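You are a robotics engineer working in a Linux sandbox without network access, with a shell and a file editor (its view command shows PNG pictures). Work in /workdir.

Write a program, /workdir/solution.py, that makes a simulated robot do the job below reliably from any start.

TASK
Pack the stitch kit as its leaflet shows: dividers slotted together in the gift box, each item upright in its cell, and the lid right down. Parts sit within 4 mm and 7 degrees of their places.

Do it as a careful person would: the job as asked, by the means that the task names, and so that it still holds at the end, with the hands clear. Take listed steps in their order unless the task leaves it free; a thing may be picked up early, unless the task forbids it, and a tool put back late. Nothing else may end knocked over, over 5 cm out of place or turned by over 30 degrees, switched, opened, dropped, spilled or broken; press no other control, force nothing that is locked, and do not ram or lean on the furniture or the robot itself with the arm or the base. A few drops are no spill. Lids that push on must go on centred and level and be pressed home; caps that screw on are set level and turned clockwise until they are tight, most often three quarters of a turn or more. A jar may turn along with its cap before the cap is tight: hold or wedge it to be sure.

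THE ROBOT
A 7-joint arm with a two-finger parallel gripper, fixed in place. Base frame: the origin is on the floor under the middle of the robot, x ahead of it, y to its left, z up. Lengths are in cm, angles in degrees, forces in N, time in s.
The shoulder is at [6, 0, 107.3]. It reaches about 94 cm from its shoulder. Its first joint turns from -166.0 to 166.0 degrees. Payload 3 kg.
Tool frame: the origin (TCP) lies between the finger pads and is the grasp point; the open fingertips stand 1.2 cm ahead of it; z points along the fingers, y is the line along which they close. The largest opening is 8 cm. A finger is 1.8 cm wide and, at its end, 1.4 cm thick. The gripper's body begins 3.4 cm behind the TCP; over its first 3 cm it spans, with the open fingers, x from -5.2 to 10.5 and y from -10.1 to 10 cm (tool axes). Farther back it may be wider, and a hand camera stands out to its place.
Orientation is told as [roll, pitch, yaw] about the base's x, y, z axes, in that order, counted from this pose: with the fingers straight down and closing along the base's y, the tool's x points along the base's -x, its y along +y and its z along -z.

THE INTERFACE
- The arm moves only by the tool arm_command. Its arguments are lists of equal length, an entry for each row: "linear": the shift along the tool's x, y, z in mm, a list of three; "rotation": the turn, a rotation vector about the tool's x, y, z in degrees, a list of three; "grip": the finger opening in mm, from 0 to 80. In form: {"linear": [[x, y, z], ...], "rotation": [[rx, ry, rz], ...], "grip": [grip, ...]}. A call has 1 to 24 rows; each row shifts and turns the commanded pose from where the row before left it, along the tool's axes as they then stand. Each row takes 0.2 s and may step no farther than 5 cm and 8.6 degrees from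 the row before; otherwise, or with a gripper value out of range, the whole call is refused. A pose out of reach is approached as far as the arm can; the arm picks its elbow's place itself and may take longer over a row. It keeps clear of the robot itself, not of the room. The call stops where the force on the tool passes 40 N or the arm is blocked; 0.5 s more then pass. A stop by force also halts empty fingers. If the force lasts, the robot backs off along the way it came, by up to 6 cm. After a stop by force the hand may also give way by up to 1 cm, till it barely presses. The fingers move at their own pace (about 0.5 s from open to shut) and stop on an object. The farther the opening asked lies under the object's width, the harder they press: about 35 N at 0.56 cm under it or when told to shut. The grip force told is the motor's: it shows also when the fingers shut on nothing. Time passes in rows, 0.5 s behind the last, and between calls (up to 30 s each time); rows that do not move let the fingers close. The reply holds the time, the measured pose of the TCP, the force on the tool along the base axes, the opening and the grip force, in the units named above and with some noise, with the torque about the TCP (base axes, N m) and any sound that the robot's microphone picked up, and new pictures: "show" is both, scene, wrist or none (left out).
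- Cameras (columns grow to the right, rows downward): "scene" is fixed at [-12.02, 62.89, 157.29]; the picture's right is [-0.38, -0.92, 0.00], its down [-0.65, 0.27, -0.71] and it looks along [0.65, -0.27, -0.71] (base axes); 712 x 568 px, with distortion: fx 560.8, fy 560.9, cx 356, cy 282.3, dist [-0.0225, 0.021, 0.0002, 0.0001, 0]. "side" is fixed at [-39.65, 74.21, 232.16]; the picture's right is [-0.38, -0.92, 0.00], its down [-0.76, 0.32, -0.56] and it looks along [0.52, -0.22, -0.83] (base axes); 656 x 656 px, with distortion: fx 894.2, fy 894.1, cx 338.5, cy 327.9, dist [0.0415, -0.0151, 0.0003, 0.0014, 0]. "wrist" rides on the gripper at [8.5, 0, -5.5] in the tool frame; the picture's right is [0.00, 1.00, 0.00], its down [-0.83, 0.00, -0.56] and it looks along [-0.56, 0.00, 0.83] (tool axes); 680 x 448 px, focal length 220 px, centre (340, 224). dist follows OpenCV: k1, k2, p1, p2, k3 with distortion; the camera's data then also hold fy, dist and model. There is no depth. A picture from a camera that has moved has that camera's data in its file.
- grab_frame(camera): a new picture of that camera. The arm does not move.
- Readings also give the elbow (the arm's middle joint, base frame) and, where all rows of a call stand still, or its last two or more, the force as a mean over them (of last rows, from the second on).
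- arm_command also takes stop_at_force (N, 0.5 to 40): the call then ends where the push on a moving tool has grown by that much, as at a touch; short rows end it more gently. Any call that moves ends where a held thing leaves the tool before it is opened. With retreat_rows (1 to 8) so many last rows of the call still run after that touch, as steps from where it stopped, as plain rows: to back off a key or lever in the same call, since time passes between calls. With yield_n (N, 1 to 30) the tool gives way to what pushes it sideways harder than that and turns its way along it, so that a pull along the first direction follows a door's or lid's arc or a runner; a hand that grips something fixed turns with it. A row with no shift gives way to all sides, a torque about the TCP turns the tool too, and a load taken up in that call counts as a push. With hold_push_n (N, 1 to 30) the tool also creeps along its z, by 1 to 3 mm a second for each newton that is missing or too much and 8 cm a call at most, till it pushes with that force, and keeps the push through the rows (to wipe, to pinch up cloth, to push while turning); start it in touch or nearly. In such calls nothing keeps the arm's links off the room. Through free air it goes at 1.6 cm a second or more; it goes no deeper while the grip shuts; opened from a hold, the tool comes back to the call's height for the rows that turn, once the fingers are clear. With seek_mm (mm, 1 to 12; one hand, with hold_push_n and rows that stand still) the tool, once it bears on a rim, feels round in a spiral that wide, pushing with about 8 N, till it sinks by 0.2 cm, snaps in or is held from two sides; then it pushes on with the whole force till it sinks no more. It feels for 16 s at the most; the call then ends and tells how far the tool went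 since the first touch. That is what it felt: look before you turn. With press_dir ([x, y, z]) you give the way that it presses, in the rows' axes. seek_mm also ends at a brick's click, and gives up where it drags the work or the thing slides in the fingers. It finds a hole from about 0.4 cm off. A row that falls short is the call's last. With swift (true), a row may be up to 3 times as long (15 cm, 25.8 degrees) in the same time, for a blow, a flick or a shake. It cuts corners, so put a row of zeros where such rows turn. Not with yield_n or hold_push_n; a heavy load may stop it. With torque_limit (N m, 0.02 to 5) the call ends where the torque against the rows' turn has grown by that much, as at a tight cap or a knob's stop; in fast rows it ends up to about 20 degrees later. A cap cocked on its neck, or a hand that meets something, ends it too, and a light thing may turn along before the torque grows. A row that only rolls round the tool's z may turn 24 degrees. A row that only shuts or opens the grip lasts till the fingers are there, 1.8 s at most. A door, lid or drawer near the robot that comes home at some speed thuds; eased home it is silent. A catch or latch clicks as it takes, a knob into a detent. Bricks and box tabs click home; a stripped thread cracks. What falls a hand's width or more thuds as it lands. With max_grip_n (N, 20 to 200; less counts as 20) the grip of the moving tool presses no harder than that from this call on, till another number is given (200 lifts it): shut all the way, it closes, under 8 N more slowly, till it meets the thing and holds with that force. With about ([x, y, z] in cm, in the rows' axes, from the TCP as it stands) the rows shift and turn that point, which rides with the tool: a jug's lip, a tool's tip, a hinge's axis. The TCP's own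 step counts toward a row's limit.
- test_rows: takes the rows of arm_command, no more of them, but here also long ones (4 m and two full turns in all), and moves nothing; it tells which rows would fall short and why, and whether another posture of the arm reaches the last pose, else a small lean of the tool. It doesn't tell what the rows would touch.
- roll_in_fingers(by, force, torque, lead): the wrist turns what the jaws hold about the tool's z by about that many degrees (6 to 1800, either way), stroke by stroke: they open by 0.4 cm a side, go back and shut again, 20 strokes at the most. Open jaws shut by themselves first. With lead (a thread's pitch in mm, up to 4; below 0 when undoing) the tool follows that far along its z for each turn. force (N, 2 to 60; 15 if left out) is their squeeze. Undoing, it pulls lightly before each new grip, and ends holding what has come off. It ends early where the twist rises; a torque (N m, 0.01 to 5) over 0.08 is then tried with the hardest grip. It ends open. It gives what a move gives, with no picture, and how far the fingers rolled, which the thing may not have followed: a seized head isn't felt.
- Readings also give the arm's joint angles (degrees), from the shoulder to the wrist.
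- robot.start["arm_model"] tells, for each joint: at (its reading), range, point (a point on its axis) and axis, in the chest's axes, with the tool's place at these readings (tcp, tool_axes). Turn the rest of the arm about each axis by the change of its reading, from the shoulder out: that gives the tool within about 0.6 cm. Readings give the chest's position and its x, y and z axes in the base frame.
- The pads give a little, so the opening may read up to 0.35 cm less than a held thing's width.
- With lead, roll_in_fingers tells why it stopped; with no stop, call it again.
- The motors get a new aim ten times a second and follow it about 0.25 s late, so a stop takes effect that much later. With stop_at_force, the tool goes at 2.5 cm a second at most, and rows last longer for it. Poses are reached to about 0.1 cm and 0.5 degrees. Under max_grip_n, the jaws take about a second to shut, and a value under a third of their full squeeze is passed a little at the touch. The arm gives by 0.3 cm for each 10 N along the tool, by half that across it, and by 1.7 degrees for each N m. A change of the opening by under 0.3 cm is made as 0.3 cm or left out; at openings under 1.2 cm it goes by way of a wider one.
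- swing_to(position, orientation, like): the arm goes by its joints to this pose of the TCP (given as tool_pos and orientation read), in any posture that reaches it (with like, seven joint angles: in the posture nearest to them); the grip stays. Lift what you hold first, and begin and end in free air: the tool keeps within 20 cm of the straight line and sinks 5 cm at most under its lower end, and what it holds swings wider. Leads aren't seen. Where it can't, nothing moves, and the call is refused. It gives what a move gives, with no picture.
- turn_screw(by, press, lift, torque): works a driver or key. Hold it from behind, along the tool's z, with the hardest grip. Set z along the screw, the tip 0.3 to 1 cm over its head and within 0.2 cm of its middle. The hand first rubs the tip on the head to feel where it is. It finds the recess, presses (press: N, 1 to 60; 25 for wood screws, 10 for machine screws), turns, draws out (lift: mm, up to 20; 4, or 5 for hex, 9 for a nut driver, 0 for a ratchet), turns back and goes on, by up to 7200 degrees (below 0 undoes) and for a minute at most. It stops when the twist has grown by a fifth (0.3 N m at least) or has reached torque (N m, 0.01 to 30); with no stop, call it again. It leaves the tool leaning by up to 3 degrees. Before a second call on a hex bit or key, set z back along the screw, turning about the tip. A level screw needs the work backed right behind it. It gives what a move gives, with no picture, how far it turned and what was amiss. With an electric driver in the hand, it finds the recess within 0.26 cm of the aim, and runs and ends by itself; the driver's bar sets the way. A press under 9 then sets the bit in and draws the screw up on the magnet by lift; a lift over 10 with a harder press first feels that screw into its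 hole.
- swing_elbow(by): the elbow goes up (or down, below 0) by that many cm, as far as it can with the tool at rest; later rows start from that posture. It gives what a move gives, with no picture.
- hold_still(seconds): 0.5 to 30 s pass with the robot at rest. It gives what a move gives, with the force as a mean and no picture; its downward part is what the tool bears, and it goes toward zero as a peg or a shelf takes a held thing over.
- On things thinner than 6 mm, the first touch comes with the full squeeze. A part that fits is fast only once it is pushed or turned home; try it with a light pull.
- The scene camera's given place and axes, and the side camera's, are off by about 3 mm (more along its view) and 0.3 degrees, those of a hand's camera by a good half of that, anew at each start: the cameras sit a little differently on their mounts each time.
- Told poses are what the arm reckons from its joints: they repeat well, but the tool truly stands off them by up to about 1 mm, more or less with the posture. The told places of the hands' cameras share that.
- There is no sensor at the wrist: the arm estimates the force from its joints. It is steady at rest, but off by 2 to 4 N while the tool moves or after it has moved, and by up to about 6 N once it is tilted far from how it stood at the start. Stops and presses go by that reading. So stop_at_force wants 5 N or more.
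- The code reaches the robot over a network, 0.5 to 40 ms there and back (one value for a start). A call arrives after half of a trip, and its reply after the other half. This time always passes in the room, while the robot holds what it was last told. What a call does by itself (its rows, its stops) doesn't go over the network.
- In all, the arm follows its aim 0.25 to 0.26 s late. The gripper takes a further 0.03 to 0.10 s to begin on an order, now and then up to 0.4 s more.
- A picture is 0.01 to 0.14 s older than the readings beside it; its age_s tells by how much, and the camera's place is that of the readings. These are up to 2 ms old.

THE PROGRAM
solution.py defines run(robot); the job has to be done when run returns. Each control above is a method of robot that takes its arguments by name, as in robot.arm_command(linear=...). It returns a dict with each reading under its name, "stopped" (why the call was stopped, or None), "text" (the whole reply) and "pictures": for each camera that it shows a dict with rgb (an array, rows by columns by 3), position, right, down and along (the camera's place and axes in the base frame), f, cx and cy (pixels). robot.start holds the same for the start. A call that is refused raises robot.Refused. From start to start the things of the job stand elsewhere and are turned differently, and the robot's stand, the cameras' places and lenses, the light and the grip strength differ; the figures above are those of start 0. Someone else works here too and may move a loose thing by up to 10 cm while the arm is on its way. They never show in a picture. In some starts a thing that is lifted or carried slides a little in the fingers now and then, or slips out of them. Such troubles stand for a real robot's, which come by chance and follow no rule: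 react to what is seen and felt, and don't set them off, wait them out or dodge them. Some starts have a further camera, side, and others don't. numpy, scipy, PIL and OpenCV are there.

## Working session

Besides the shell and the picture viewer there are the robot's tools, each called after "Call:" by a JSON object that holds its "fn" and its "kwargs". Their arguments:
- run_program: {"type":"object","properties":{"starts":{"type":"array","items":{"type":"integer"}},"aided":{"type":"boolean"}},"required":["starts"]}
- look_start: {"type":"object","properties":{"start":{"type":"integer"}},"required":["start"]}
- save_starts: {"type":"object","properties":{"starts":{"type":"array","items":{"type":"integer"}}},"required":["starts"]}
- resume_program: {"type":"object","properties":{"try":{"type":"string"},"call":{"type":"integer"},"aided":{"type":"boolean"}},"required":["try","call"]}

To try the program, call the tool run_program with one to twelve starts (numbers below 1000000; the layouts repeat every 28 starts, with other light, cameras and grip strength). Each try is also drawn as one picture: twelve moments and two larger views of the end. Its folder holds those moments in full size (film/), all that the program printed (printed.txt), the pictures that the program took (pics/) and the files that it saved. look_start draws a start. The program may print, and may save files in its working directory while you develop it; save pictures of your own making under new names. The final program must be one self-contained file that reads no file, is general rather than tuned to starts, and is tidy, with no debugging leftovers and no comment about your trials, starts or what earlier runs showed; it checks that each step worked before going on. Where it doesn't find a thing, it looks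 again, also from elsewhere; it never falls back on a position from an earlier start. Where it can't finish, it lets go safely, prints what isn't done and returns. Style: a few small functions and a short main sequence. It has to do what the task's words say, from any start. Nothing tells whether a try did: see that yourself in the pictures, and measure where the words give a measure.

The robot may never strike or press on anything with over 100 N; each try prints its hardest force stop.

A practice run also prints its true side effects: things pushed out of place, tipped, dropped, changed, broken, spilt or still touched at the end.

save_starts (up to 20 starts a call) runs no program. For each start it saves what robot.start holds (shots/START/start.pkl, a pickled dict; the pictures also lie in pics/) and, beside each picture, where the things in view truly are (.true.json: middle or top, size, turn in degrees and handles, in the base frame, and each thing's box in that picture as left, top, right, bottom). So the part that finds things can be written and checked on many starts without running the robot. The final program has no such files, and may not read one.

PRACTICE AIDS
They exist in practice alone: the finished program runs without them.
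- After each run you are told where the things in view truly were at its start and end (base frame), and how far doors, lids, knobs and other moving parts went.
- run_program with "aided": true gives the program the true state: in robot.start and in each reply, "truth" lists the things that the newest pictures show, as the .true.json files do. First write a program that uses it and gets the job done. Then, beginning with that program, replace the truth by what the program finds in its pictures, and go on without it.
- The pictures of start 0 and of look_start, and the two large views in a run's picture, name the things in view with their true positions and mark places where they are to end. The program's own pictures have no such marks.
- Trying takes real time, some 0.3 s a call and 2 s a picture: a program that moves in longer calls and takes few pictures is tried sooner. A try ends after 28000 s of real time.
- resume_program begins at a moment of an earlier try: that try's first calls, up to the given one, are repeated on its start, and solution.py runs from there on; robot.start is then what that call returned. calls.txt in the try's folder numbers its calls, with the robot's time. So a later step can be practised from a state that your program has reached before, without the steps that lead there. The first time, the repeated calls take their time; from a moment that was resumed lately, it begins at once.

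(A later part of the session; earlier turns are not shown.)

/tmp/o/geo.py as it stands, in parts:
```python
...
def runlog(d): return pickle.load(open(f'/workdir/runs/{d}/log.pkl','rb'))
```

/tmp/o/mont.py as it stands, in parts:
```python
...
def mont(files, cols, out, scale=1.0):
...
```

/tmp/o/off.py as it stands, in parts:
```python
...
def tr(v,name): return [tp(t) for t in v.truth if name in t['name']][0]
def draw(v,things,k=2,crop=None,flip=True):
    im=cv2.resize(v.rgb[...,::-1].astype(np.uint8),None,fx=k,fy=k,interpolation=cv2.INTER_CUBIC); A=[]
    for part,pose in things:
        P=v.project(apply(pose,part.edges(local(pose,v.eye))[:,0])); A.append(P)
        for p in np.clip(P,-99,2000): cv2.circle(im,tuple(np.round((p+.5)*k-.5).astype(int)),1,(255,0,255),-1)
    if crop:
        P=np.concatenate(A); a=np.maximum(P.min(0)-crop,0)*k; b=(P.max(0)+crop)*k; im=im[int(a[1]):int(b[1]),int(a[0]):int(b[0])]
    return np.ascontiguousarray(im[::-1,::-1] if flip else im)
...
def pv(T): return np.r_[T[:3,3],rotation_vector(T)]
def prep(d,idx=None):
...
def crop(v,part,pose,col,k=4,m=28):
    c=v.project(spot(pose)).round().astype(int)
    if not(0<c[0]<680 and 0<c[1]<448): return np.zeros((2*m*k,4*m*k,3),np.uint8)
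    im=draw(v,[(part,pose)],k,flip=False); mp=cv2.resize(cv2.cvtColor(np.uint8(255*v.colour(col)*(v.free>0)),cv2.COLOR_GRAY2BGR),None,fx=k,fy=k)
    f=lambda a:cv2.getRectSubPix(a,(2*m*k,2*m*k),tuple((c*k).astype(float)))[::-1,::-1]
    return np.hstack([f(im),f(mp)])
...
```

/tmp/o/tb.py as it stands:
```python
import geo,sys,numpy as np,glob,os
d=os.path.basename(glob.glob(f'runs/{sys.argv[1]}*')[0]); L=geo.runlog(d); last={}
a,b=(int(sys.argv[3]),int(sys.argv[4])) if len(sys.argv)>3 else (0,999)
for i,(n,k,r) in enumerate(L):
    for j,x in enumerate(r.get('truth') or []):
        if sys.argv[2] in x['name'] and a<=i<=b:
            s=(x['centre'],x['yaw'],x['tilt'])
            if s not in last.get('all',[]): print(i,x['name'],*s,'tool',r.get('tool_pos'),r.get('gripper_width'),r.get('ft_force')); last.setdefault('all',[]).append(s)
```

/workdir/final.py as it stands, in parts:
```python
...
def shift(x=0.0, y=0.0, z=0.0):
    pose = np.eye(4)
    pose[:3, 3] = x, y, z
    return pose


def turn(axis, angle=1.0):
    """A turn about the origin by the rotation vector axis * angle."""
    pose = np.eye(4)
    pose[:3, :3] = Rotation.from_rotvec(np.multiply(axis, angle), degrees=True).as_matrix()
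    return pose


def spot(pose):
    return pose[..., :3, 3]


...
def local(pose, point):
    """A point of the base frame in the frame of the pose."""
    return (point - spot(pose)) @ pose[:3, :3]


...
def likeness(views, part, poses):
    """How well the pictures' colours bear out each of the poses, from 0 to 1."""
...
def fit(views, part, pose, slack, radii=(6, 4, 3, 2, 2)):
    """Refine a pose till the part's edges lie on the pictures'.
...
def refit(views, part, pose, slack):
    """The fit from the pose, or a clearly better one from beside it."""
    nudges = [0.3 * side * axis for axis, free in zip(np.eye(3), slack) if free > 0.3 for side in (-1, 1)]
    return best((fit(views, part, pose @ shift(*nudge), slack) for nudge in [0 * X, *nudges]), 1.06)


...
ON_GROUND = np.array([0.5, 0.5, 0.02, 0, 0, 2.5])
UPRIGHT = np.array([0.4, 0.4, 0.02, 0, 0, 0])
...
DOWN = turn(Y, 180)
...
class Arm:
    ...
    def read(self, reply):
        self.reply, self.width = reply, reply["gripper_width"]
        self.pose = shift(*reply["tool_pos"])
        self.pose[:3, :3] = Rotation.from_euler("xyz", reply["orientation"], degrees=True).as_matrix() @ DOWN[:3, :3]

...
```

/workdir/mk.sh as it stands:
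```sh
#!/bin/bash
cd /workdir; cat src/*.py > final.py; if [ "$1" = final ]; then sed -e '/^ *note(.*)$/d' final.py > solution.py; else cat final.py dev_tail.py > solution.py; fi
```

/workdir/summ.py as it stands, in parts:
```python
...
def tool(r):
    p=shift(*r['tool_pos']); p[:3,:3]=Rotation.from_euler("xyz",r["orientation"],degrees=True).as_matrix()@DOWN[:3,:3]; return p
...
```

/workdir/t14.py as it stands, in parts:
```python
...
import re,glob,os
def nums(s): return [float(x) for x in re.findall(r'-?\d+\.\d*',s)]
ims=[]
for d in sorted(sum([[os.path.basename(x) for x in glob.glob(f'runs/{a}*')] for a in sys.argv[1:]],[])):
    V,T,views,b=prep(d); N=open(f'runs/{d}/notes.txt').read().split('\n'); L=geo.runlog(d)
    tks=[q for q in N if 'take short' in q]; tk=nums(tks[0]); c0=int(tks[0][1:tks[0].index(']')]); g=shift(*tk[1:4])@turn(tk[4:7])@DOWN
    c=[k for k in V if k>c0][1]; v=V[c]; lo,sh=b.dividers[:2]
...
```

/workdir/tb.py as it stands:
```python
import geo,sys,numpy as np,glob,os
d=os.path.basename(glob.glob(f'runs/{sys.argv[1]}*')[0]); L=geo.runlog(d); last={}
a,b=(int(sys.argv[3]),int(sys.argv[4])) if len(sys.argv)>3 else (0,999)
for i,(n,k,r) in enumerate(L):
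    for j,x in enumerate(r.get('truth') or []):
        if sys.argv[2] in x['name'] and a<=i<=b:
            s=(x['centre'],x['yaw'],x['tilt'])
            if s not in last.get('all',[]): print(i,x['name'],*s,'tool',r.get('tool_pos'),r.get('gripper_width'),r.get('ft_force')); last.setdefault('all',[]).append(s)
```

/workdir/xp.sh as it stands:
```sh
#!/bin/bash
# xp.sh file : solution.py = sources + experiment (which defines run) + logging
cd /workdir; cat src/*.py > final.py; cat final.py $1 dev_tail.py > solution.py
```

```bash
cd /workdir && cat > x1.py <<'E'

def run(robot):
    for i in range(16):
        r=robot.arm_command(linear=[[-0.014,-0.045,2.0]],rotation=[[0,0,0]],grip=[0],show='wrist' if i%3==0 else 'none',stop_at_force=8)
        t=[x for x in r.get('truth') or [] if 'long' in x['name'] or 'box' in x['name']]
        print(i,r['tool_pos'],r['ft_force'],[(x['centre'],x['yaw'],x['tilt']) for x in t],bool(r['stopped']))
        if r['stopped']: break
E
./xp.sh x1.py
```

```text
(no output)
```

Call:
{"fn": "resume_program", "kwargs": {"try": "012_start4", "call": 32, "aided": true}}

```text
start 4: the program ran to its end; ended at 113 s after 16 calls; force stops 0; side effects: kit cross3 is still touched; picture: runs/013_start4/film.png
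truly, at the start (base frame, cm): teal gift box middle [63.3, 27.9, 77.2], turned -45.0 degrees; long divider middle [53.7, 18.4, 76.4], turned -45.0 degrees; short divider middle [69.3, 9.2, 76.4], turned 45.0 degrees; short divider middle [73.0, 5.5, 76.4], turned 45.0 degrees; short divider middle [76.7, 1.8, 76.4], turned 45.0 degrees; short divider middle [80.3, -1.9, 76.4], turned 45.0 degrees; red thread spool middle [56.9, 60.3, 75.4], turned -43.0 degrees; yellow thread spool middle [40.2, 55.6, 76.8], turned -72.0 degrees; green thread spool middle [58.8, 48.8, 76.8], turned 157.0 degrees; blue thread spool middle [68.4, 13.3, 76.8], turned 147.0 degrees; purple thread spool middle [26.9, 45.4, 76.8], turned -139.0 degrees; black thread spool middle [43.4, 51.5, 76.8], turned -7.0 degrees; pink bead pot middle [48.4, 55.4, 76.7], turned -14.0 degrees; brass thimble middle [46.6, 32.4, 76.0], turned -32.0 degrees; orange tape measure middle [41.5, 40.5, 75.7], turned -160.0 degrees; silver pin tin middle [32.7, 46.7, 75.7], turned -172.0 degrees
truly, at the end (base frame, cm): teal gift box middle [63.3, 27.9, 77.2], turned -45.0 degrees; long divider middle [63.4, 27.9, 76.8], turned -46.0 degrees; short divider middle [69.3, 9.2, 76.4], turned 45.0 degrees; short divider middle [73.0, 5.5, 76.4], turned 45.0 degrees; short divider middle [61.8, 29.4, 76.9], turned 45.0 degrees; short divider middle [80.3, -1.9, 76.4], turned 45.0 degrees; red thread spool middle [56.9, 60.3, 75.4], turned -43.0 degrees; yellow thread spool middle [40.2, 55.6, 76.8], turned -72.0 degrees; green thread spool middle [58.8, 48.8, 76.8], turned 157.0 degrees; blue thread spool middle [68.4, 13.3, 76.8], turned 147.0 degrees; purple thread spool middle [26.9, 45.4, 76.8], turned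 -139.0 degrees; black thread spool middle [43.4, 51.5, 76.8], turned -7.0 degrees; pink bead pot middle [48.4, 55.4, 76.7], turned -14.0 degrees; brass thimble middle [46.6, 32.4, 76.0], turned -32.0 degrees; orange tape measure middle [41.5, 40.5, 75.7], turned -160.0 degrees; silver pin tin middle [32.7, 46.7, 75.7], turned -172.0 degrees
0 [63.73, 31.28, 81.36] [-1.4, -0.7, 2.6] [([63.4, 28.0, 77.2], -45.0, 0), ([63.4, 27.9, 76.8], -46.0, 0)] False
1 [63.76, 31.3, 81.25] [-1.5, -0.8, 5.2] [([63.4, 28.0, 77.2], -45.0, 0), ([63.4, 27.9, 76.8], -46.0, 0)] False
2 [63.76, 31.29, 81.12] [-1.5, -1.0, 5.4] [([63.4, 28.0, 77.2], -45.0, 0), ([63.4, 27.9, 76.8], -46.0, 0)] False
3 [63.81, 31.33, 80.87] [-1.3, -1.3, 4.9] [([63.4, 28.0, 77.2], -45.0, 0), ([63.4, 27.9, 76.8], -46.0, 0)] False
4 [63.8, 31.33, 80.7] [0.9, -0.1, 4.0] [([63.4, 28.0, 77.2], -45.0, 0), ([63.4, 27.9, 76.8], -46.0, 0)] False
5 [63.72, 31.25, 80.23] [-2.0, -1.6, 1.7] [([63.3, 27.9, 77.2], -45.0, 0), ([63.3, 27.8, 76.8], -45.0, 0)] False
6 [63.75, 31.27, 80.16] [-1.8, -1.3, 3.0] [([63.3, 27.9, 77.2], -45.0, 0), ([63.3, 27.8, 76.8], -45.0, 0)] False
7 [63.78, 31.26, 80.0] [-1.2, -0.8, 3.0] [([63.3, 27.9, 77.2], -45.0, 0), ([63.3, 27.8, 76.8], -45.0, 0)] False
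8 [63.77, 31.27, 79.75] [-0.3, -0.6, 1.0] [([63.3, 27.9, 77.2], -45.0, 0), ([63.3, 27.9, 76.8], -45.0, 2)] False
9 [63.78, 31.26, 79.5] [-0.5, -0.1, 1.1] [([63.3, 27.9, 77.2], -45.0, 0), ([63.4, 27.9, 76.8], -45.0, 5)] False
10 [63.77, 31.27, 79.31] [-0.5, -0.8, 1.1] [([63.3, 27.9, 77.2], -45.0, 0), ([63.5, 28.0, 76.8], -45.0, 9)] False
11 [63.75, 31.25, 79.12] [-0.5, -1.0, 1.1] [([63.3, 27.9, 77.2], -45.0, 0), ([63.5, 28.0, 76.8], -45.0, 9)] False
12 [63.77, 31.25, 78.98] [-0.5, -0.8, 2.2] [([63.3, 27.9, 77.2], -45.0, 0), ([63.5, 28.0, 76.8], -45.0, 8)] False
13 [63.82, 31.26, 78.76] [0.2, -0.9, 2.3] [([63.3, 27.9, 77.2], -45.0, 0), ([63.4, 27.9, 76.8], -46.0, 2)] False
14 [63.82, 31.31, 78.59] [-0.1, -0.4, 3.5] [([63.3, 27.9, 77.2], -45.0, 0), ([63.4, 27.9, 76.8], -46.0, 0)] False
15 [63.79, 31.28, 78.33] [0.3, 0.1, 3.9] [([63.3, 27.9, 77.2], -45.0, 0), ([63.4, 27.9, 76.8], -46.0, 0)] False
```

```bash
cd /workdir && export OMP_NUM_THREADS=1 OPENBLAS_NUM_THREADS=1 && ./mk.sh && cat > t15.py <<'E'
"""v-errors for shorts: truth vs believed"""
from off import *
import re,glob,os
def nums(s): return [float(x) for x in re.findall(r'-?\d+\.\d*',s)]
A=[]
for d in sorted(sum([[os.path.basename(x) for x in glob.glob(f'runs/{a}*')] for a in sys.argv[1:]],[])):
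    V,T,views,b=prep(d); N=open(f'runs/{d}/notes.txt').read().split('\n'); L=geo.runlog(d); R=[]
    for q in [q for q in N if 'take short' in q][:4]:
        tk=nums(q); c0=int(q[1:q.index(']')]); g=shift(*tk[1:4])@turn(tk[4:7])@DOWN
        ca,c=[k for k in V if k>c0][:2]; v=V[c]; lo,sh=b.dividers[:2]
        tb=tr(v,'box')@shift(z=2.3); s,bp=refit([v],b.box,tb,ON_GROUND); sh.pose=v.tool@inv(g)
        s,bp2=refit([v],b.box,tb,(.3,.3,.3,0,0,2))
        ts=min((np.array(x['centre']) for x in v.truth if 'short' in x['name']),key=lambda p:norm(p-spot(sh.pose)))
        s2,sp=fit([v],sh,sh.pose,(.3,.05,.05,0,.5,.5),(9,6,4,3,2,2))
        ax=tb[:3,:3]
        R.append([*((spot(bp)-spot(tb))@ax)[1:], *((spot(bp2)-spot(tb))@ax)[1:], *((spot(sh.pose)-ts)@ax)[1:], ((spot(sp)-ts)@ax)[1], local(tb,ts)[1]])
    R=np.array(R); A.append(R.mean(0)); print(d,'box err v,z',R[:,:2].mean(0),'free z',R[:,2:4].mean(0),'short believed err v,z',R[:,4:6].mean(0),'fit err',R[:,6].mean().round(2),'true v in box',R[:,7])
print(np.mean(A,0),np.std(A,0))
E
python3 t15.py 011_ 012_
```

```text
011_start2 box err v,z [-0.01  0.03] free z [-0.01  0.04] short believed err v,z [0.1  0.12] fit err 0.04 true v in box [-0.07 -0.07 -0.07 -0.14]
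011_start3 box err v,z [ 0.01 -0.04] free z [ 0.01 -0.05] short believed err v,z [-0.01 -0.01] fit err -0.04 true v in box [ 0.07  0.   -0.   -0.07]
011_start4 box err v,z [-0.03 -0.02] free z [-0.03 -0.03] short believed err v,z [0.01 0.07] fit err 0.0 true v in box [-0.07  0.   -0.07 -0.  ]
011_start5 box err v,z [0.04 0.07] free z [0.03 0.08] short believed err v,z [0.15 0.05] fit err 0.07 true v in box [-0.   -0.03  0.03 -0.1 ]
012_start0 box err v,z [0.04 0.01] free z [0.04 0.01] short believed err v,z [0.06 0.05] fit err 0.01 true v in box [-0.07 -0.07  0.07  0.  ]
012_start1 box err v,z [-0.01  0.06] free z [-0.01  0.09] short believed err v,z [-0.08  0.15] fit err -0.1 true v in box [-0.    0.07  0.07  0.14]
012_start12 box err v,z [-0.06 -0.01] free z [-0.06 -0.01] short believed err v,z [-0.1   0.01] fit err 0.01 true v in box [ 0.07  0.   -0.    0.04]
012_start4 box err v,z [-0.01 -0.02] free z [-0.01 -0.03] short believed err v,z [0.06 0.18] fit err -0.0 true v in box [-0.07 -0.07 -0.   -0.  ]
012_start6 box err v,z [0.04 0.03] free z [0.03 0.04] short believed err v,z [0.06 0.17] fit err -0.0 true v in box [-0.07  0.    0.07 -0.07]
012_start8 box err v,z [0.04 0.03] free z [0.04 0.04] short believed err v,z [0.07 0.1 ] fit err -0.01 true v in box [-0.    0.07 -0.07 -0.  ]
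[ 0.    0.01  0.    0.02  0.03  0.09 -0.   -0.01] [0.03 0.03 0.03 0.04 0.07 0.06 0.04 0.04]
```

```bash
cd /workdir && export OMP_NUM_THREADS=1 OPENBLAS_NUM_THREADS=1 && grep -E 'thimble|white' runs/012_start8/notes.txt | cut -c1-160; grep -hE '(held|drop|take) white' runs/012_start{0,1,6,12}/notes.txt | cut -c1-150; cat > t12.py <<'E'
from off import *
import re
def nums(s): return [float(x) for x in re.findall(r'-?\d+\.\d*',s)]
for d,c in (('011_start2',211),('011_start5',238),('012_start1',208),('012_start6',223),('012_start6',228),('012_start6',233)):
    V,T,views,b=prep(d); v=V[c]; N=open(f'runs/{d}/notes.txt').read().split('\n')
    tk=nums([q for q in N if 'take lid' in q][0]); g=shift(*tk[1:4])@turn(tk[4:7])@DOWN
    roll=int([q for q in N if 'lid plan' in q][-1].split()[-1])
    for k in (0,1):
        p=v.tool@inv(g)@shift(z=1.45)@turn(X,-roll*k)@shift(z=-1.45)
        for radii in ((12,9,6,4,3,2,2),(24,16,12,9,6,4,3,2,2)):
            s,q=fit([v],b.lid,p,(.3,.3,.3,4,4,2),radii); print(d,c,roll,k,f'{s:.2f}',pv(g@inv(v.tool)@q@inv(np.eye(4)))[:0],pv(inv(v.tool@inv(g))@q),end=' | ' if radii[0]==12 else '\n')
V,T,views,b=prep('012_start8'); v=V[161]; it=b.items[7]; p=shift(*spot(tr(v,'thimble')))
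s,q=refit([v],it,p,UPRIGHT); print(s,likeness([v],it,q[None]),spot(q-p))
mont([draw(v,[(it,q)],1),cv2.resize(crop(v,it,q,'brass',6,30),None,fx=.9,fy=.9)],2,'v/a.png')
E
python3 t12.py | sed 's/  */ /g'
```

```text
[9] found thimble 0.55 [12.64 -5.19 -3.55] 0.00
[9] found white tin 0.86 [-23.92 -11.37  -3.8 ] 0.00
[160] plan thimble 0.00
[161] follow thimble 0.17 [-0.11 -0.07  0.    0.    0.    0.  ]
[187] take white tin 0.02 [ 0.    0.    1.35  0.   -0.   15.  ] [  39.74   52.76   77.1    89.14 -156.38    0.  ]
[190] held white tin 0.33 0.25 [ 0.38  0.06 -0.41 -0.23  3.7   0.11] 
[192] drop white tin -0.02 [-0.01  0.01  1.38  0.21 -0.43 75.01]
[187] take white tin 0.01 [ 0.    0.    1.35  0.   -0.   15.  ] [  37.54   56.31   77.22   90.3  -155.71    0.  ]
[190] held white tin 0.32 0.24 [ 0.48  0.06 -0.47 -0.27  4.58  0.01] 
[192] drop white tin -0.00 [ 0.06  0.02  1.3   0.32 -0.11 74.7 ]
[202] take white tin -0.05 [  0.  -0.   1.   0.  -0. 180.] [ 23.16  54.53  76.36 -58.13 137.28  17.  ]
[205] held white tin 0.33 0.29 [ -0.72  -0.01  -0.84   0.19 -13.45  -0.28] 
[207] drop white tin -0.01 [  0.01   0.02   1.69  -0.08   0.23 -89.8 ]
[188] take white tin 0.05 [ 0.    0.    1.35  0.   -0.   15.  ] [  43.33   63.64   77.14   89.43 -156.21    0.  ]
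[191] held white tin 0.41 0.32 [ 0.47  0.07 -0.45 -0.28  3.99  0.01] 
[193] drop white tin 0.00 [-0.05 -0.03  1.2  -0.45 -0.06 75.02]
011_start2 211 -8 0 0.60 [] [ 0.05 0.09 -0.24 4.39 -0.23 0.1 ] | 011_start2 211 -8 0 0.60 [] [ 0.05 0.09 -0.24 4.39 -0.23 0.1 ]
011_start2 211 -8 1 0.60 [] [ 0.05 0.09 -0.24 4.39 -0.23 0.1 ] | 011_start2 211 -8 1 0.60 [] [ 0.05 0.09 -0.24 4.39 -0.23 0.1 ]
011_start5 238 -4 0 0.60 [] [ 0.01 0.03 0.05 2.12 -0.03 0.17] | 011_start5 238 -4 0 0.60 [] [ 0.01 0.03 0.05 2.12 -0.03 0.17]
011_start5 238 -4 1 0.60 [] [ 0.01 0.03 0.05 2.12 -0.03 0.18] | 011_start5 238 -4 1 0.60 [] [ 0.01 0.03 0.05 2.12 -0.03 0.18]
012_start1 208 0 0 0.49 [] [-0.15 0.08 0.25 0.88 -0.68 0.32] | 012_start1 208 0 0 0.49 [] [-0.15 0.08 0.25 0.88 -0.68 0.32]
012_start1 208 0 1 0.49 [] [-0.15 0.08 0.25 0.88 -0.68 0.32] | 012_start1 208 0 1 0.49 [] [-0.15 0.08 0.25 0.88 -0.68 0.32]
012_start6 223 -12 0 0.60 [] [-0.02 0.1 -0.36 3.99 -0.02 0.08] | 012_start6 223 -12 0 0.60 [] [-0.02 0.1 -0.36 3.99 -0.02 0.08]
012_start6 223 -12 1 0.41 [] [-0.07 0.07 -0.03 7.03 -0.22 0.07] | 012_start6 223 -12 1 0.60 [] [-0.02 0.1 -0.36 4. -0.03 0.08]
012_start6 228 -12 0 0.43 [] [-0.23 0.19 -0.03 2.5 -5. 0.8 ] | 012_start6 228 -12 0 0.56 [] [ 0.07 0.05 -0.05 5.2 -6.36 0.22]
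012_start6 228 -12 1 0.30 [] [-0.1 0.01 0.38 9.09 -6.88 0.81] | 012_start6 228 -12 1 0.56 [] [ 0.08 0.04 -0.05 5.23 -6.35 0.22]
012_start6 233 -12 0 0.35 [] [-0.31 0.15 -0.08 2.99 -5.36 -0.49] | 012_start6 233 -12 0 0.42 [] [ -0.23 0.18 0.21 9.58 -10.56 1.35]
012_start6 233 -12 1 0.33 [] [-0.11 0.12 0.28 10.77 -9.06 0.28] | 012_start6 233 -12 1 0.41 [] [ -0.22 0.16 0.21 9.76 -10.55 1.35]
0.06618644788387269 [0.11] [ 0.13 -0.06 0. ]
```

View /workdir/v/a.png

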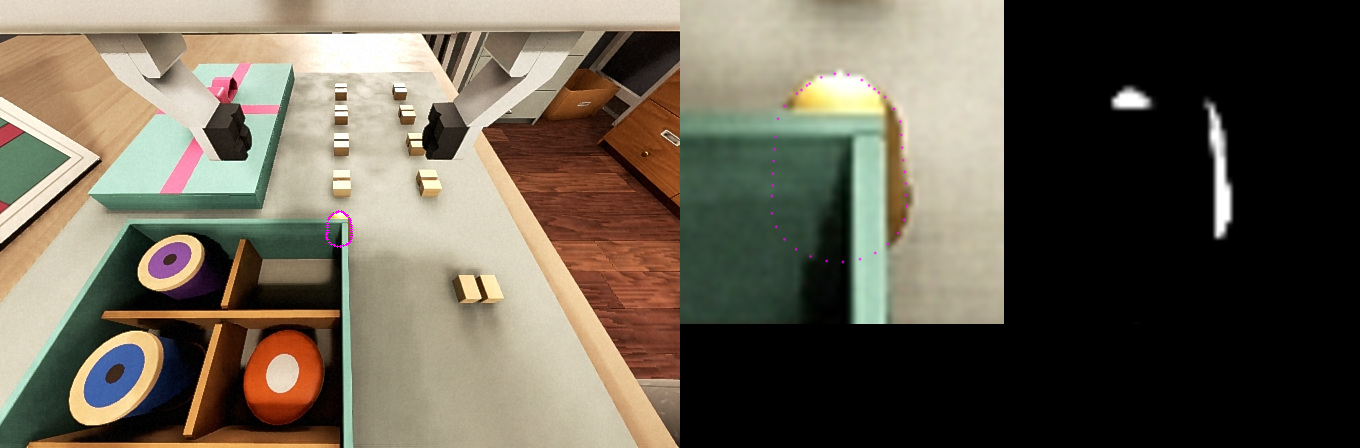

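```bash
cd /workdir && grep -E 'found (short|long)' runs/011_start5/notes.txt; python3 tb.py 011_start5 short 0 50 | grep -v ' 8[0-9]\.[0-9]\] ' | cut -c1-100; grep -hE 'found (short|long)' runs/01[12]_*/notes.txt | awk '{print $5}' | sort -n | tr '\n' ' '
```

```text
[9] found long divider 0.51 [  0.02 -13.46  -3.13] 0.00
[9] found short divider 0.76 [33.13 -9.   -3.17] 0.00
[9] found short divider 0.80 [27.92 -8.99 -3.15] 0.00
[9] found short divider 0.87 [33.02 -9.03 -3.1 ] 0.00
[9] found short divider 0.75 [22.71 -8.98 -3.11] 0.00
0 short divider [62.2, 23.3, 76.4] 45.0 0 tool [39.87, 35.85, 117.31] 8.0 [0.0, 0.0, 0.0]
0 short divider [65.9, 19.7, 76.4] 45.0 0 tool [39.87, 35.85, 117.31] 8.0 [0.0, 0.0, 0.0]
0 short divider [69.6, 16.0, 76.4] 45.0 0 tool [39.87, 35.85, 117.31] 8.0 [0.0, 0.0, 0.0]
0 short divider [73.3, 12.3, 76.4] 45.0 0 tool [39.87, 35.85, 117.31] 8.0 [0.0, 0.0, 0.0]
26 short divider [73.3, 12.3, 76.4] 45.0 1 tool [75.19, 14.16, 77.8] 0.25 [0.8, 1.6, 0.7]
27 short divider [73.3, 12.2, 79.8] 45.0 1 tool [75.22, 14.02, 81.21] 0.25 [2.4, 0.7, -1.7]
32 short divider [54.5, 43.7, 76.8] 45.0 0 tool [56.42, 45.62, 78.18] 0.25 [1.1, 1.2, 3.2]
40 short divider [69.6, 16.0, 79.9] 45.0 0 tool [71.57, 17.99, 81.35] 0.25 [1.4, 2.5, -1.8]
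43 short divider [54.4, 43.7, 76.8] 44.0 0 tool [59.45, 42.61, 81.77] 0.25 [0.3, 0.5, -0.9]
44 short divider [54.3, 43.6, 76.8] 44.0 0 tool [59.28, 42.52, 81.56] 0.25 [2.3, 2.5, 1.2]
45 short divider [57.3, 40.4, 76.8] 44.0 0 tool [59.34, 42.46, 78.2] 0.25 [2.3, 2.5, 3.5]
0.43 0.45 0.49 0.51 0.52 0.54 0.54 0.55 0.57 0.57 0.57 0.58 0.58 0.60 0.61 0.63 0.63 0.63 0.63 0.64 0.65 0.65 0.65 0.66 0.66 0.66 0.66 0.67 0.67 0.67 0.67 0.68 0.68 0.68 0.69 0.70 0.70 0.70 0.71 0.71 0.72 0.75 0.75 0.75 0.76 0.76 0.76 0.77 0.80 0.87 
```

```bash
cd /workdir && ls && wc -l src/*.py && cat src/10_geom.py src/20_parts.py
```

```text
arm0.py
cov.py
dev_tail.py
devlog.py
edit.py
exp1.py
exp2.py
final.py
geo.py
held.py
m1.pkl
m1.py
m2.pkl
m2.py
m3.py
m4.py
m5.py
mk.sh
mont.py
moves.py
off.py
old
pics
runs
sh.py
shots
solution.py
src
start0
summ.py
t1.py
t10.py
t11.py
t12.py
t13.py
t14.py
t15.py
t2.py
t3.py
t4.py
t5.py
t6.py
t7.py
t8.py
t8m.py
t9.py
tb.py
v
vis0.py
x1.py
xp.sh
   96 src/10_geom.py
  248 src/20_parts.py
  230 src/30_view.py
  167 src/40_bench.py
  137 src/50_arm.py
  206 src/60_moves.py
  286 src/70_job.py
 1370 total
"""Pack the stitch kit: dividers into the gift box, each item into its cell, then the lid.

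Lengths are in cm and angles in degrees. A pose is a 4 x 4 matrix in the base frame.
Things are found by their colours and measured by fitting their edges in the wrist camera.
"""
import copy
import itertools
from typing import NamedTuple

import cv2
import numpy as np
from numpy.linalg import inv, norm
from scipy.spatial.transform import Rotation

X, Y, Z = np.eye(3)


# ---------------------------------------------------------------- geometry

def shift(x=0.0, y=0.0, z=0.0):
    pose = np.eye(4)
    pose[:3, 3] = x, y, z
    return pose


def turn(axis, angle=1.0):
    """A turn about the origin by the rotation vector axis * angle."""
    pose = np.eye(4)
    pose[:3, :3] = Rotation.from_rotvec(np.multiply(axis, angle), degrees=True).as_matrix()
    return pose


def spot(pose):
    return pose[..., :3, 3]


def apply(pose, points):
    return points @ np.swapaxes(pose[..., :3, :3], -1, -2) + pose[..., None, :3, 3]


def local(pose, point):
    """A point of the base frame in the frame of the pose."""
    return (point - spot(pose)) @ pose[:3, :3]


def unit(vector):
    return vector / (norm(vector, axis=-1, keepdims=True) + 1e-12)


def heading(vector):
    return np.degrees(np.arctan2(vector[1], vector[0]))


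def angle_between(a, b):
    return np.degrees(np.arccos(np.clip(unit(a) @ unit(b), -1, 1)))


def swing(a, b):
    """The shortest turn that takes direction a to direction b."""
    axis = np.cross(a, b)
    return turn(unit(axis) if norm(axis) > 1e-9 else X, angle_between(a, b))


def rotation_vector(pose):
    return Rotation.from_matrix(pose[:3, :3]).as_rotvec(degrees=True)


def corners(x, y, z):
    return np.array(list(itertools.product(x, y, z)), float)


def span(low, high, spacing):
    return np.linspace(low, high, int(np.ceil((high - low) / spacing)) + 1)


def tilt_of(pose):
    return angle_between(pose[:3, 2], Z)


def placed(points, turns):
    """Each of the turns at each of the points."""
    poses = np.tile(turns, (len(points), 1, 1, 1))
    poses[..., :3, 3] += points[:, None]
    return poses.reshape(-1, 4, 4)


def solid_distance(points, half):
    """Signed distance to a block with three half sizes, or to a cylinder with radius and half height."""
    if len(half) == 2:
        points = np.stack([norm(points[..., :2], axis=-1), points[..., 2]], axis=-1)
    beyond = np.abs(points) - half
    return norm(np.maximum(beyond, 0), axis=-1) + np.minimum(beyond.max(-1), 0)


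def yaws(step, stop=180):
    return np.array([turn(Z, yaw) for yaw in range(0, stop, step)])


# ---------------------------------------------------------------- the parts and their shapes

GREENER, REDDER, BRIGHTER, ANY = np.array([(-1, 1, 0), (1, 0, -1), (0.25, 0.25, 0.25), (0, 0, 0)])
SIDES = [(k, side * (X, Y)[k], (Y, X)[k]) for k in (0, 1) for side in (-1, 1)]


def line(start, end, tint=ANY, outward=Z, spacing=0.4):
    """Samples of an edge: rows of point, direction, the tint that ends there, and the side towards which it ends."""
    start, end = np.array(start, float), np.array(end, float)
    count = max(3, int(norm(end - start) / spacing))
    points = start + np.outer((np.arange(count) + 0.5) / count, end - start)
    return np.stack(np.broadcast_arrays(points, unit(end - start), tint, outward), axis=1)


def side_of(half, k, out, along, height=0):
    """The ends of one of the SIDES of a rectangle."""
    middle, run = half[k] * out + height * Z, half[1 - k] * along
    return middle - run, middle + run


def patch(points, normal=Z):
    """Samples of a surface: rows of point and normal. One without a normal shows from all sides."""
    return np.stack(np.broadcast_arrays(points, normal), axis=1)


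def border(half, height, spacing, facing=0):
    """Surface samples round a rectangle that face up (0), outward (1) or inward (-1)."""
    return np.concatenate([patch(line(*side_of(half, k, out, along, height), spacing=spacing)[:, 0],
                                 facing * out if facing else Z) for k, out, along in SIDES])


class Part:
    """A thing at a pose.

    skin: pairs of colour and surface samples; solids: pairs of offset and half sizes;
    alike: the turns that leave it looking the same; lying: its tilt when it has fallen over.
    """
    name, pose, colour, skin, solids, alike, lying = "", None, "", [], [], yaws(180, 360), 90

    def distance(self, points):
        return np.min([solid_distance(local(self.pose @ offset, points), half) for offset, half in self.solids], axis=0)

    def hulls(self):
        """Points round each of the solids, in the part's own frame."""
        return [apply(offset, corners(*np.outer(half, (-1, 1)))) for offset, half in self.solids]


class Pads(Part):
    """The black finger pads in the tool frame; the wrist camera is calibrated on them."""

    def __init__(self, opening):
        self.half = opening / 2

    def edges(self, _eye):
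        back, front, top, tip = -0.82, 0.89, -0.65, 0.83
        runs = [((back, 0.25, top), (back, 0.8, top)), ((front, 0.3, tip), (front, 0.75, tip)),
                ((-0.65, 0.79, top), (0.65, 0.79, top)), ((front, 0.915, -0.5), (front, 0.905, 0.7))]
        return np.concatenate([line(*((np.array(run) + self.half * Y) * (1, s, 1)), spacing=0.1)
                               for run in runs for s in (-1, 1)])


class Mat(Part):
    """The work mat, with the origin in the middle of its top, and the table under it."""
    name, half, thickness = "mat", np.array([40.0, 17.0]), 1.2
    skin = [("not wood", np.vstack([border(half - 0.3, 0, 3), border(half - 1.2, 0, 3)])),
            ("wood", np.vstack([border(half + 1, -thickness, 3), border(half + 1.6, -thickness, 3)]))]
    solids = [(shift(z=-5), (*half, 5)), (shift(z=-5 - thickness), (200, 200, 5))]

    def edges(self, eye):
        return np.concatenate([line(*side_of(self.half, k, out, along, -self.thickness * (eye @ out > self.half[k])),
                                    GREENER, out, 0.7) for k, out, along in SIDES])

    def inset(self, points):
        """How far inside its edge the points lie."""
        return (self.half - np.abs(local(self.pose, points)[..., :2])).min(-1)

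    def sides(self):
        """Left, right, front and back: a frame in the middle of the edge, with y inward, and half its length."""
        return [(self.pose @ shift(*self.half[k] * out) @ turn(Z, heading(out) + 90), self.half[1 - k]) for k, out, _ in SIDES]


class Leaflet(Part):
    """Origin in the middle of its foot; it leans back towards y."""
    name, lean = "leaflet", turn(X, -29)
    pictures = corners((-16, -14, -11, -4, -2, 2, 4, 8.5, 11, 16, 19), [0], (3.3, 6.6))
    margins = np.vstack([corners(span(-20, 20, 4), [0], [0.5]), corners((-20.5, -19, -7.5, 20.7), [0], (2, 5, 8))])
    skin = [("teal", patch(apply(lean, pictures), -lean[:3, 1])), ("white", patch(apply(lean, margins), -lean[:3, 1])),
            ("wood", patch(corners(span(-20, 20, 4), [-0.8], [0])))]
    solids = [(lean @ shift(0, 4, 12), (22, 4.7, 19.5))]


class Box(Part):
    """Origin in the middle of the rim; x runs along it and y away from the wall with the sticker."""
    name, outer, inner, height, depth = "gift box", (10.9, 5.65), (10.6, 5.35), 4.6, 4.2
    skin = [("teal", np.vstack([border(outer, -0.7, 2, 1), border(outer, -3.5, 2, 1), border(inner, -0.7, 2, -1)])),
            ("not teal", np.vstack([patch(corners(span(-7, 7, 2), (-2, 0, 2), [-3])), border((12, 6.8), -0.5, 3)]))]
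    solids = [(shift(-10.75, 0, -2.3), (0.15, 5.65, 2.3)), (shift(10.75, 0, -2.3), (0.15, 5.65, 2.3)),
              (shift(0, -5.5, -2.3), (10.9, 0.15, 2.3)), (shift(0, 5.5, -2.3), (10.9, 0.15, 2.3))]

    def edges(self, eye):
        edges = []
        for k, out, along in SIDES:
            inner, outer = (side_of(half, k, out, along) for half in (self.inner, self.outer))
            if eye @ out > self.outer[k] + 1:
                edges += [line(*inner, spacing=0.6), line(*outer, BRIGHTER, out - Z, 0.6)]
            elif eye @ out > self.inner[k] + 0.15:
                edges.append(line(*inner, GREENER, Z - out))
            else:
                edges += [line(*outer, GREENER + 0.3 * BRIGHTER, Z + out, 0.6), line(*inner, BRIGHTER, -out - Z, 0.6)]
        return np.concatenate(edges)


class Lid(Part):
    """Origin in the middle of its top, under the knot of the bow."""
    name, outer, height, thickness, seat = "lid", (11.35, 6.1), 1.9, 2.16, shift(z=0.28)
    skin = [("teal", patch(corners((-10.5, -7, -2.5, 2.5, 7, 10.5), (-5.3, -2.8, 2.8, 5.3), [0]))),
            ("ribbon", patch(corners((-10.5, -9, -7.5, 7.5, 9, 10.5), [0], [0]))),
            ("ribbon", patch(corners([0], (-5.3, -4.5, -3.7, 3.7, 4.5, 5.3), [0])))]
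    solids = [(shift(z=-0.95), (*outer, 0.95)), (shift(z=0.85), (4.5, 1.1, 0.85))]

    def edges(self, eye):
        edges = []
        for k, out, along in SIDES:
            if eye @ out < self.outer[k]:
                edges.append(line(*side_of(self.outer, k, out, along), GREENER, out + Z))
            end = self.outer[k] * out
            edges += [line(0.5 * end + 0.8 * side, end + 0.8 * side, GREENER, -side, 0.25) for side in (-along, along)]
        return np.concatenate(edges)


class Divider(Part):
    """Origin in its middle, x along it; slots are open at the top (mouth 1) or the bottom (-1)."""
    thickness = 0.3

    def __init__(self, name, half_length, slots, mouth, seat):
        self.name, self.half_length, self.seat = name, half_length, shift(z=1.5 - Box.depth) @ seat
        notch = [(-0.35, 1.5), (-0.19, 1.2), (-0.19, 0), (0.19, 0), (0.19, 1.2), (0.35, 1.5)]
        slotted = [(-half_length, 1.3), (0.15 - half_length, 1.5), *((s + x, z) for s in slots for x, z in notch),
                   (half_length - 0.15, 1.5), (half_length, 1.3)]
        self.outline = np.insert(mouth * np.array([*slotted, (half_length, -1.5), (-half_length, -1.5)]), 1, 0, axis=1)
        self.solids = [(np.eye(4), (half_length, 0.15, 1.5))]
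        self.skin = []
        for end in (-1, 1):
            along, beyond = end * span(0.5, half_length - 0.3, 0.8), end * (half_length + np.array([0.5, 0.8, 1.1]))
            faces = [patch(corners(along, [0.15 * side], (-0.5, 0.8)), side * Y) for side in (-1, 1)]
            self.skin += [("brown", np.vstack(faces)), ("not brown", patch(corners(beyond, [0], (0.5, 1.4)), 0 * Z))]

    def edges(self, eye):
        starts, ends = self.outline, np.roll(self.outline, -1, 0)
        normals = unit(np.cross(ends - starts, Y))
        facing = ((eye - starts) * normals).sum(1) > 0
        edges = []
        for i, (start, end) in enumerate(zip(starts, ends)):
            edges += [line(start + s * 0.15 * Y, end + s * 0.15 * Y, REDDER, normals[i] + s * Y)
                      for s in (-1, 1) if (s * eye[1] > 0.15) != facing[i]]
            if facing[i] != facing[i - 1]:
                edges.append(line(start - 0.1 * Y, start + 0.1 * Y, REDDER, normals[i] + normals[i - 1]))
        return np.concatenate(edges)


class Stand(Part):
    """The blocks between which a divider stands at first; it has the pose of that divider."""
    name = "stand"

    def __init__(self, divider):
        self.pose = divider.pose
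        self.solids = [(shift(side * (divider.half_length - 1.65), 0, -1), (0.95, 1.15, 0.5)) for side in (-1, 1)]


class Item(Part):
    """A round item about its z axis: a profile of (radius, height) from top to bottom, and its bands' colours."""

    def __init__(self, name, profile, colours, cell, raised=0.0):
        self.name, self.profile, self.colours = name, np.array(profile, float), colours
        self.radius, self.half_height = self.profile.max(0)
        self.thickness, self.solids = 2 * self.radius, [(np.eye(4), (self.radius, self.half_height))]
        self.seat = shift(4.3 * cell[0], 2.75 * cell[1], self.half_height + raised - Box.depth)
        self.normals = unit(np.diff(self.profile, axis=0)[:, ::-1] * (-1, 1))
        self.lying = 90 + np.degrees(np.arcsin(self.normals[-2, 1])).clip(0)
        self.alike = np.array([turn(X, flip) for flip in ((0, 180) if colours[0] == colours[-1] == "black" else [0])])
        bands = {}
        for upper, lower, normal, colour in zip(self.profile, self.profile[1:], self.normals, colours):
            count = int(norm(lower - upper) / 0.9 + 0.6)
            for share in (np.arange(count) + 0.5) / max(count, 1):
                radius, height = upper + share * (lower - upper)
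                points, radial = self.ring(radius, height, int(4 + 6 * radius))
                bands.setdefault(colour, []).append(patch(points, normal[0] * radial + normal[1] * Z))
        self.skin = [(colour, np.concatenate(rings)) for colour, rings in bands.items()]
        self.colour = min(bands, key=lambda colour: colour in ("pale", "cream"))
        if self.colour == "steel":    # it mirrors its surroundings, so it shows by its rim alone
            rim, middle = (patch(self.ring(radius, self.half_height, 16)[0]) for radius in (self.radius, 0.8))
            self.skin += [("edge", rim), ("not edge", middle), ("not yellow", middle)]

    @staticmethod
    def ring(radius, height, count):
        angles = np.arange(count) * 2 * np.pi / count
        radial = np.transpose([np.cos(angles), np.sin(angles), 0 * angles])
        return radius * radial + height * Z, radial

    def hulls(self):
        return [np.concatenate([self.ring(radius, height, 12)[0] for radius, height in self.profile[1:-1]])]

    def resting(self, tilt):
        """The pose in which it touches the ground at the origin's height when tilted about y."""
        lean = turn(Y, tilt)
        return shift(z=-apply(lean, self.hulls()[0])[:, 2].min()) @ lean

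    def edges(self, eye):
        edges = []
        for i in range(1, len(self.colours)):
            points, radial = self.ring(*self.profile[i], int(8 + 20 * self.profile[i, 0]))
            above, below = (((eye - points) * (r * radial + z * Z)).sum(1) > 0 for r, z in self.normals[i - 1:i + 1])
            shown = above | below if self.colours[i - 1] != self.colours[i] else above != below
            edges.append(np.stack([points, np.cross(Z, radial), 0 * points, radial], axis=1)[shown])
        for upper, lower, (r, z) in zip(self.profile, self.profile[1:], self.normals):
            cosine = (r * upper[0] + z * (upper[1] - eye[2])) / (r * norm(eye[:2]) + 1e-9)
            if abs(cosine) < 1 and upper[1] - lower[1] > 0.4:
                for side in (-1, 1):
                    angle = np.arctan2(eye[1], eye[0]) + side * np.arccos(cosine)
                    radial = np.array([np.cos(angle), np.sin(angle), 0])
                    edges.append(line(*(r * radial + z * Z for r, z in (upper, lower)), spacing=0.25))
        return np.concatenate(edges)


def spool(colour, cell):
    top, end = [(0, 1.9), (0.28, 1.9), (0.95, 1.9), (1.39, 1.9), (1.39, 1.62)], ["black", colour, "cream", "cream"]
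    return Item(colour + " spool", top + [(r, -z) for r, z in top[::-1]], end + [colour] + end[::-1], cell)


def kit_dividers():
    return [Divider("long divider", 10.5, (-6.45, -2.15, 2.15, 6.45), 1, np.eye(4)),
            *(Divider("short divider", 5.25, [0], -1, shift(x) @ turn(Z, 90)) for x in (-2.15, 2.15, -6.45, 6.45))]


def kit_items():
    """The items in the leaflet's order. A cell is (column, row): the row by the sticker is -1, the other 1."""
    tin = [(1.65, 0.83), (1.65, -0.85), (0, -0.85)]
    return [*(spool(colour, (2 - i, 1)) for i, colour in enumerate(("purple", "blue", "green", "yellow", "red"))),
            Item("pin tin", [(0, 0.85), *tin], ["steel"] * 3, (-1, -1)),
            Item("tape measure", [(0, 0.85), (0.71, 0.85), (1.72, 0.82), (1.72, -0.82), (0, -0.85)],
                 ["pale", "orange", "orange", "orange"], (1, -1)),
            Item("thimble", [(0, 1.1), (0.5, 1.1), (0.78, 0.6), (0.92, -1.1), (0, -1.1)], ["brass"] * 4, (0, -1)),
            Item("bead pot", [(0, 1.85), (1.5, 1.85), (1.5, 1.0), (1.45, -1.85), (0, -1.85)],
                 ["pale", "pale", "pink", "pink"], (-2, -1)),
            spool("black", (2, -1)),
            Item("white tin", [(0, 0.85), (1.17, 0.85), *tin], ["yellow", "pale", "pale", "pale"], (-1, -1), 1.7)]
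```

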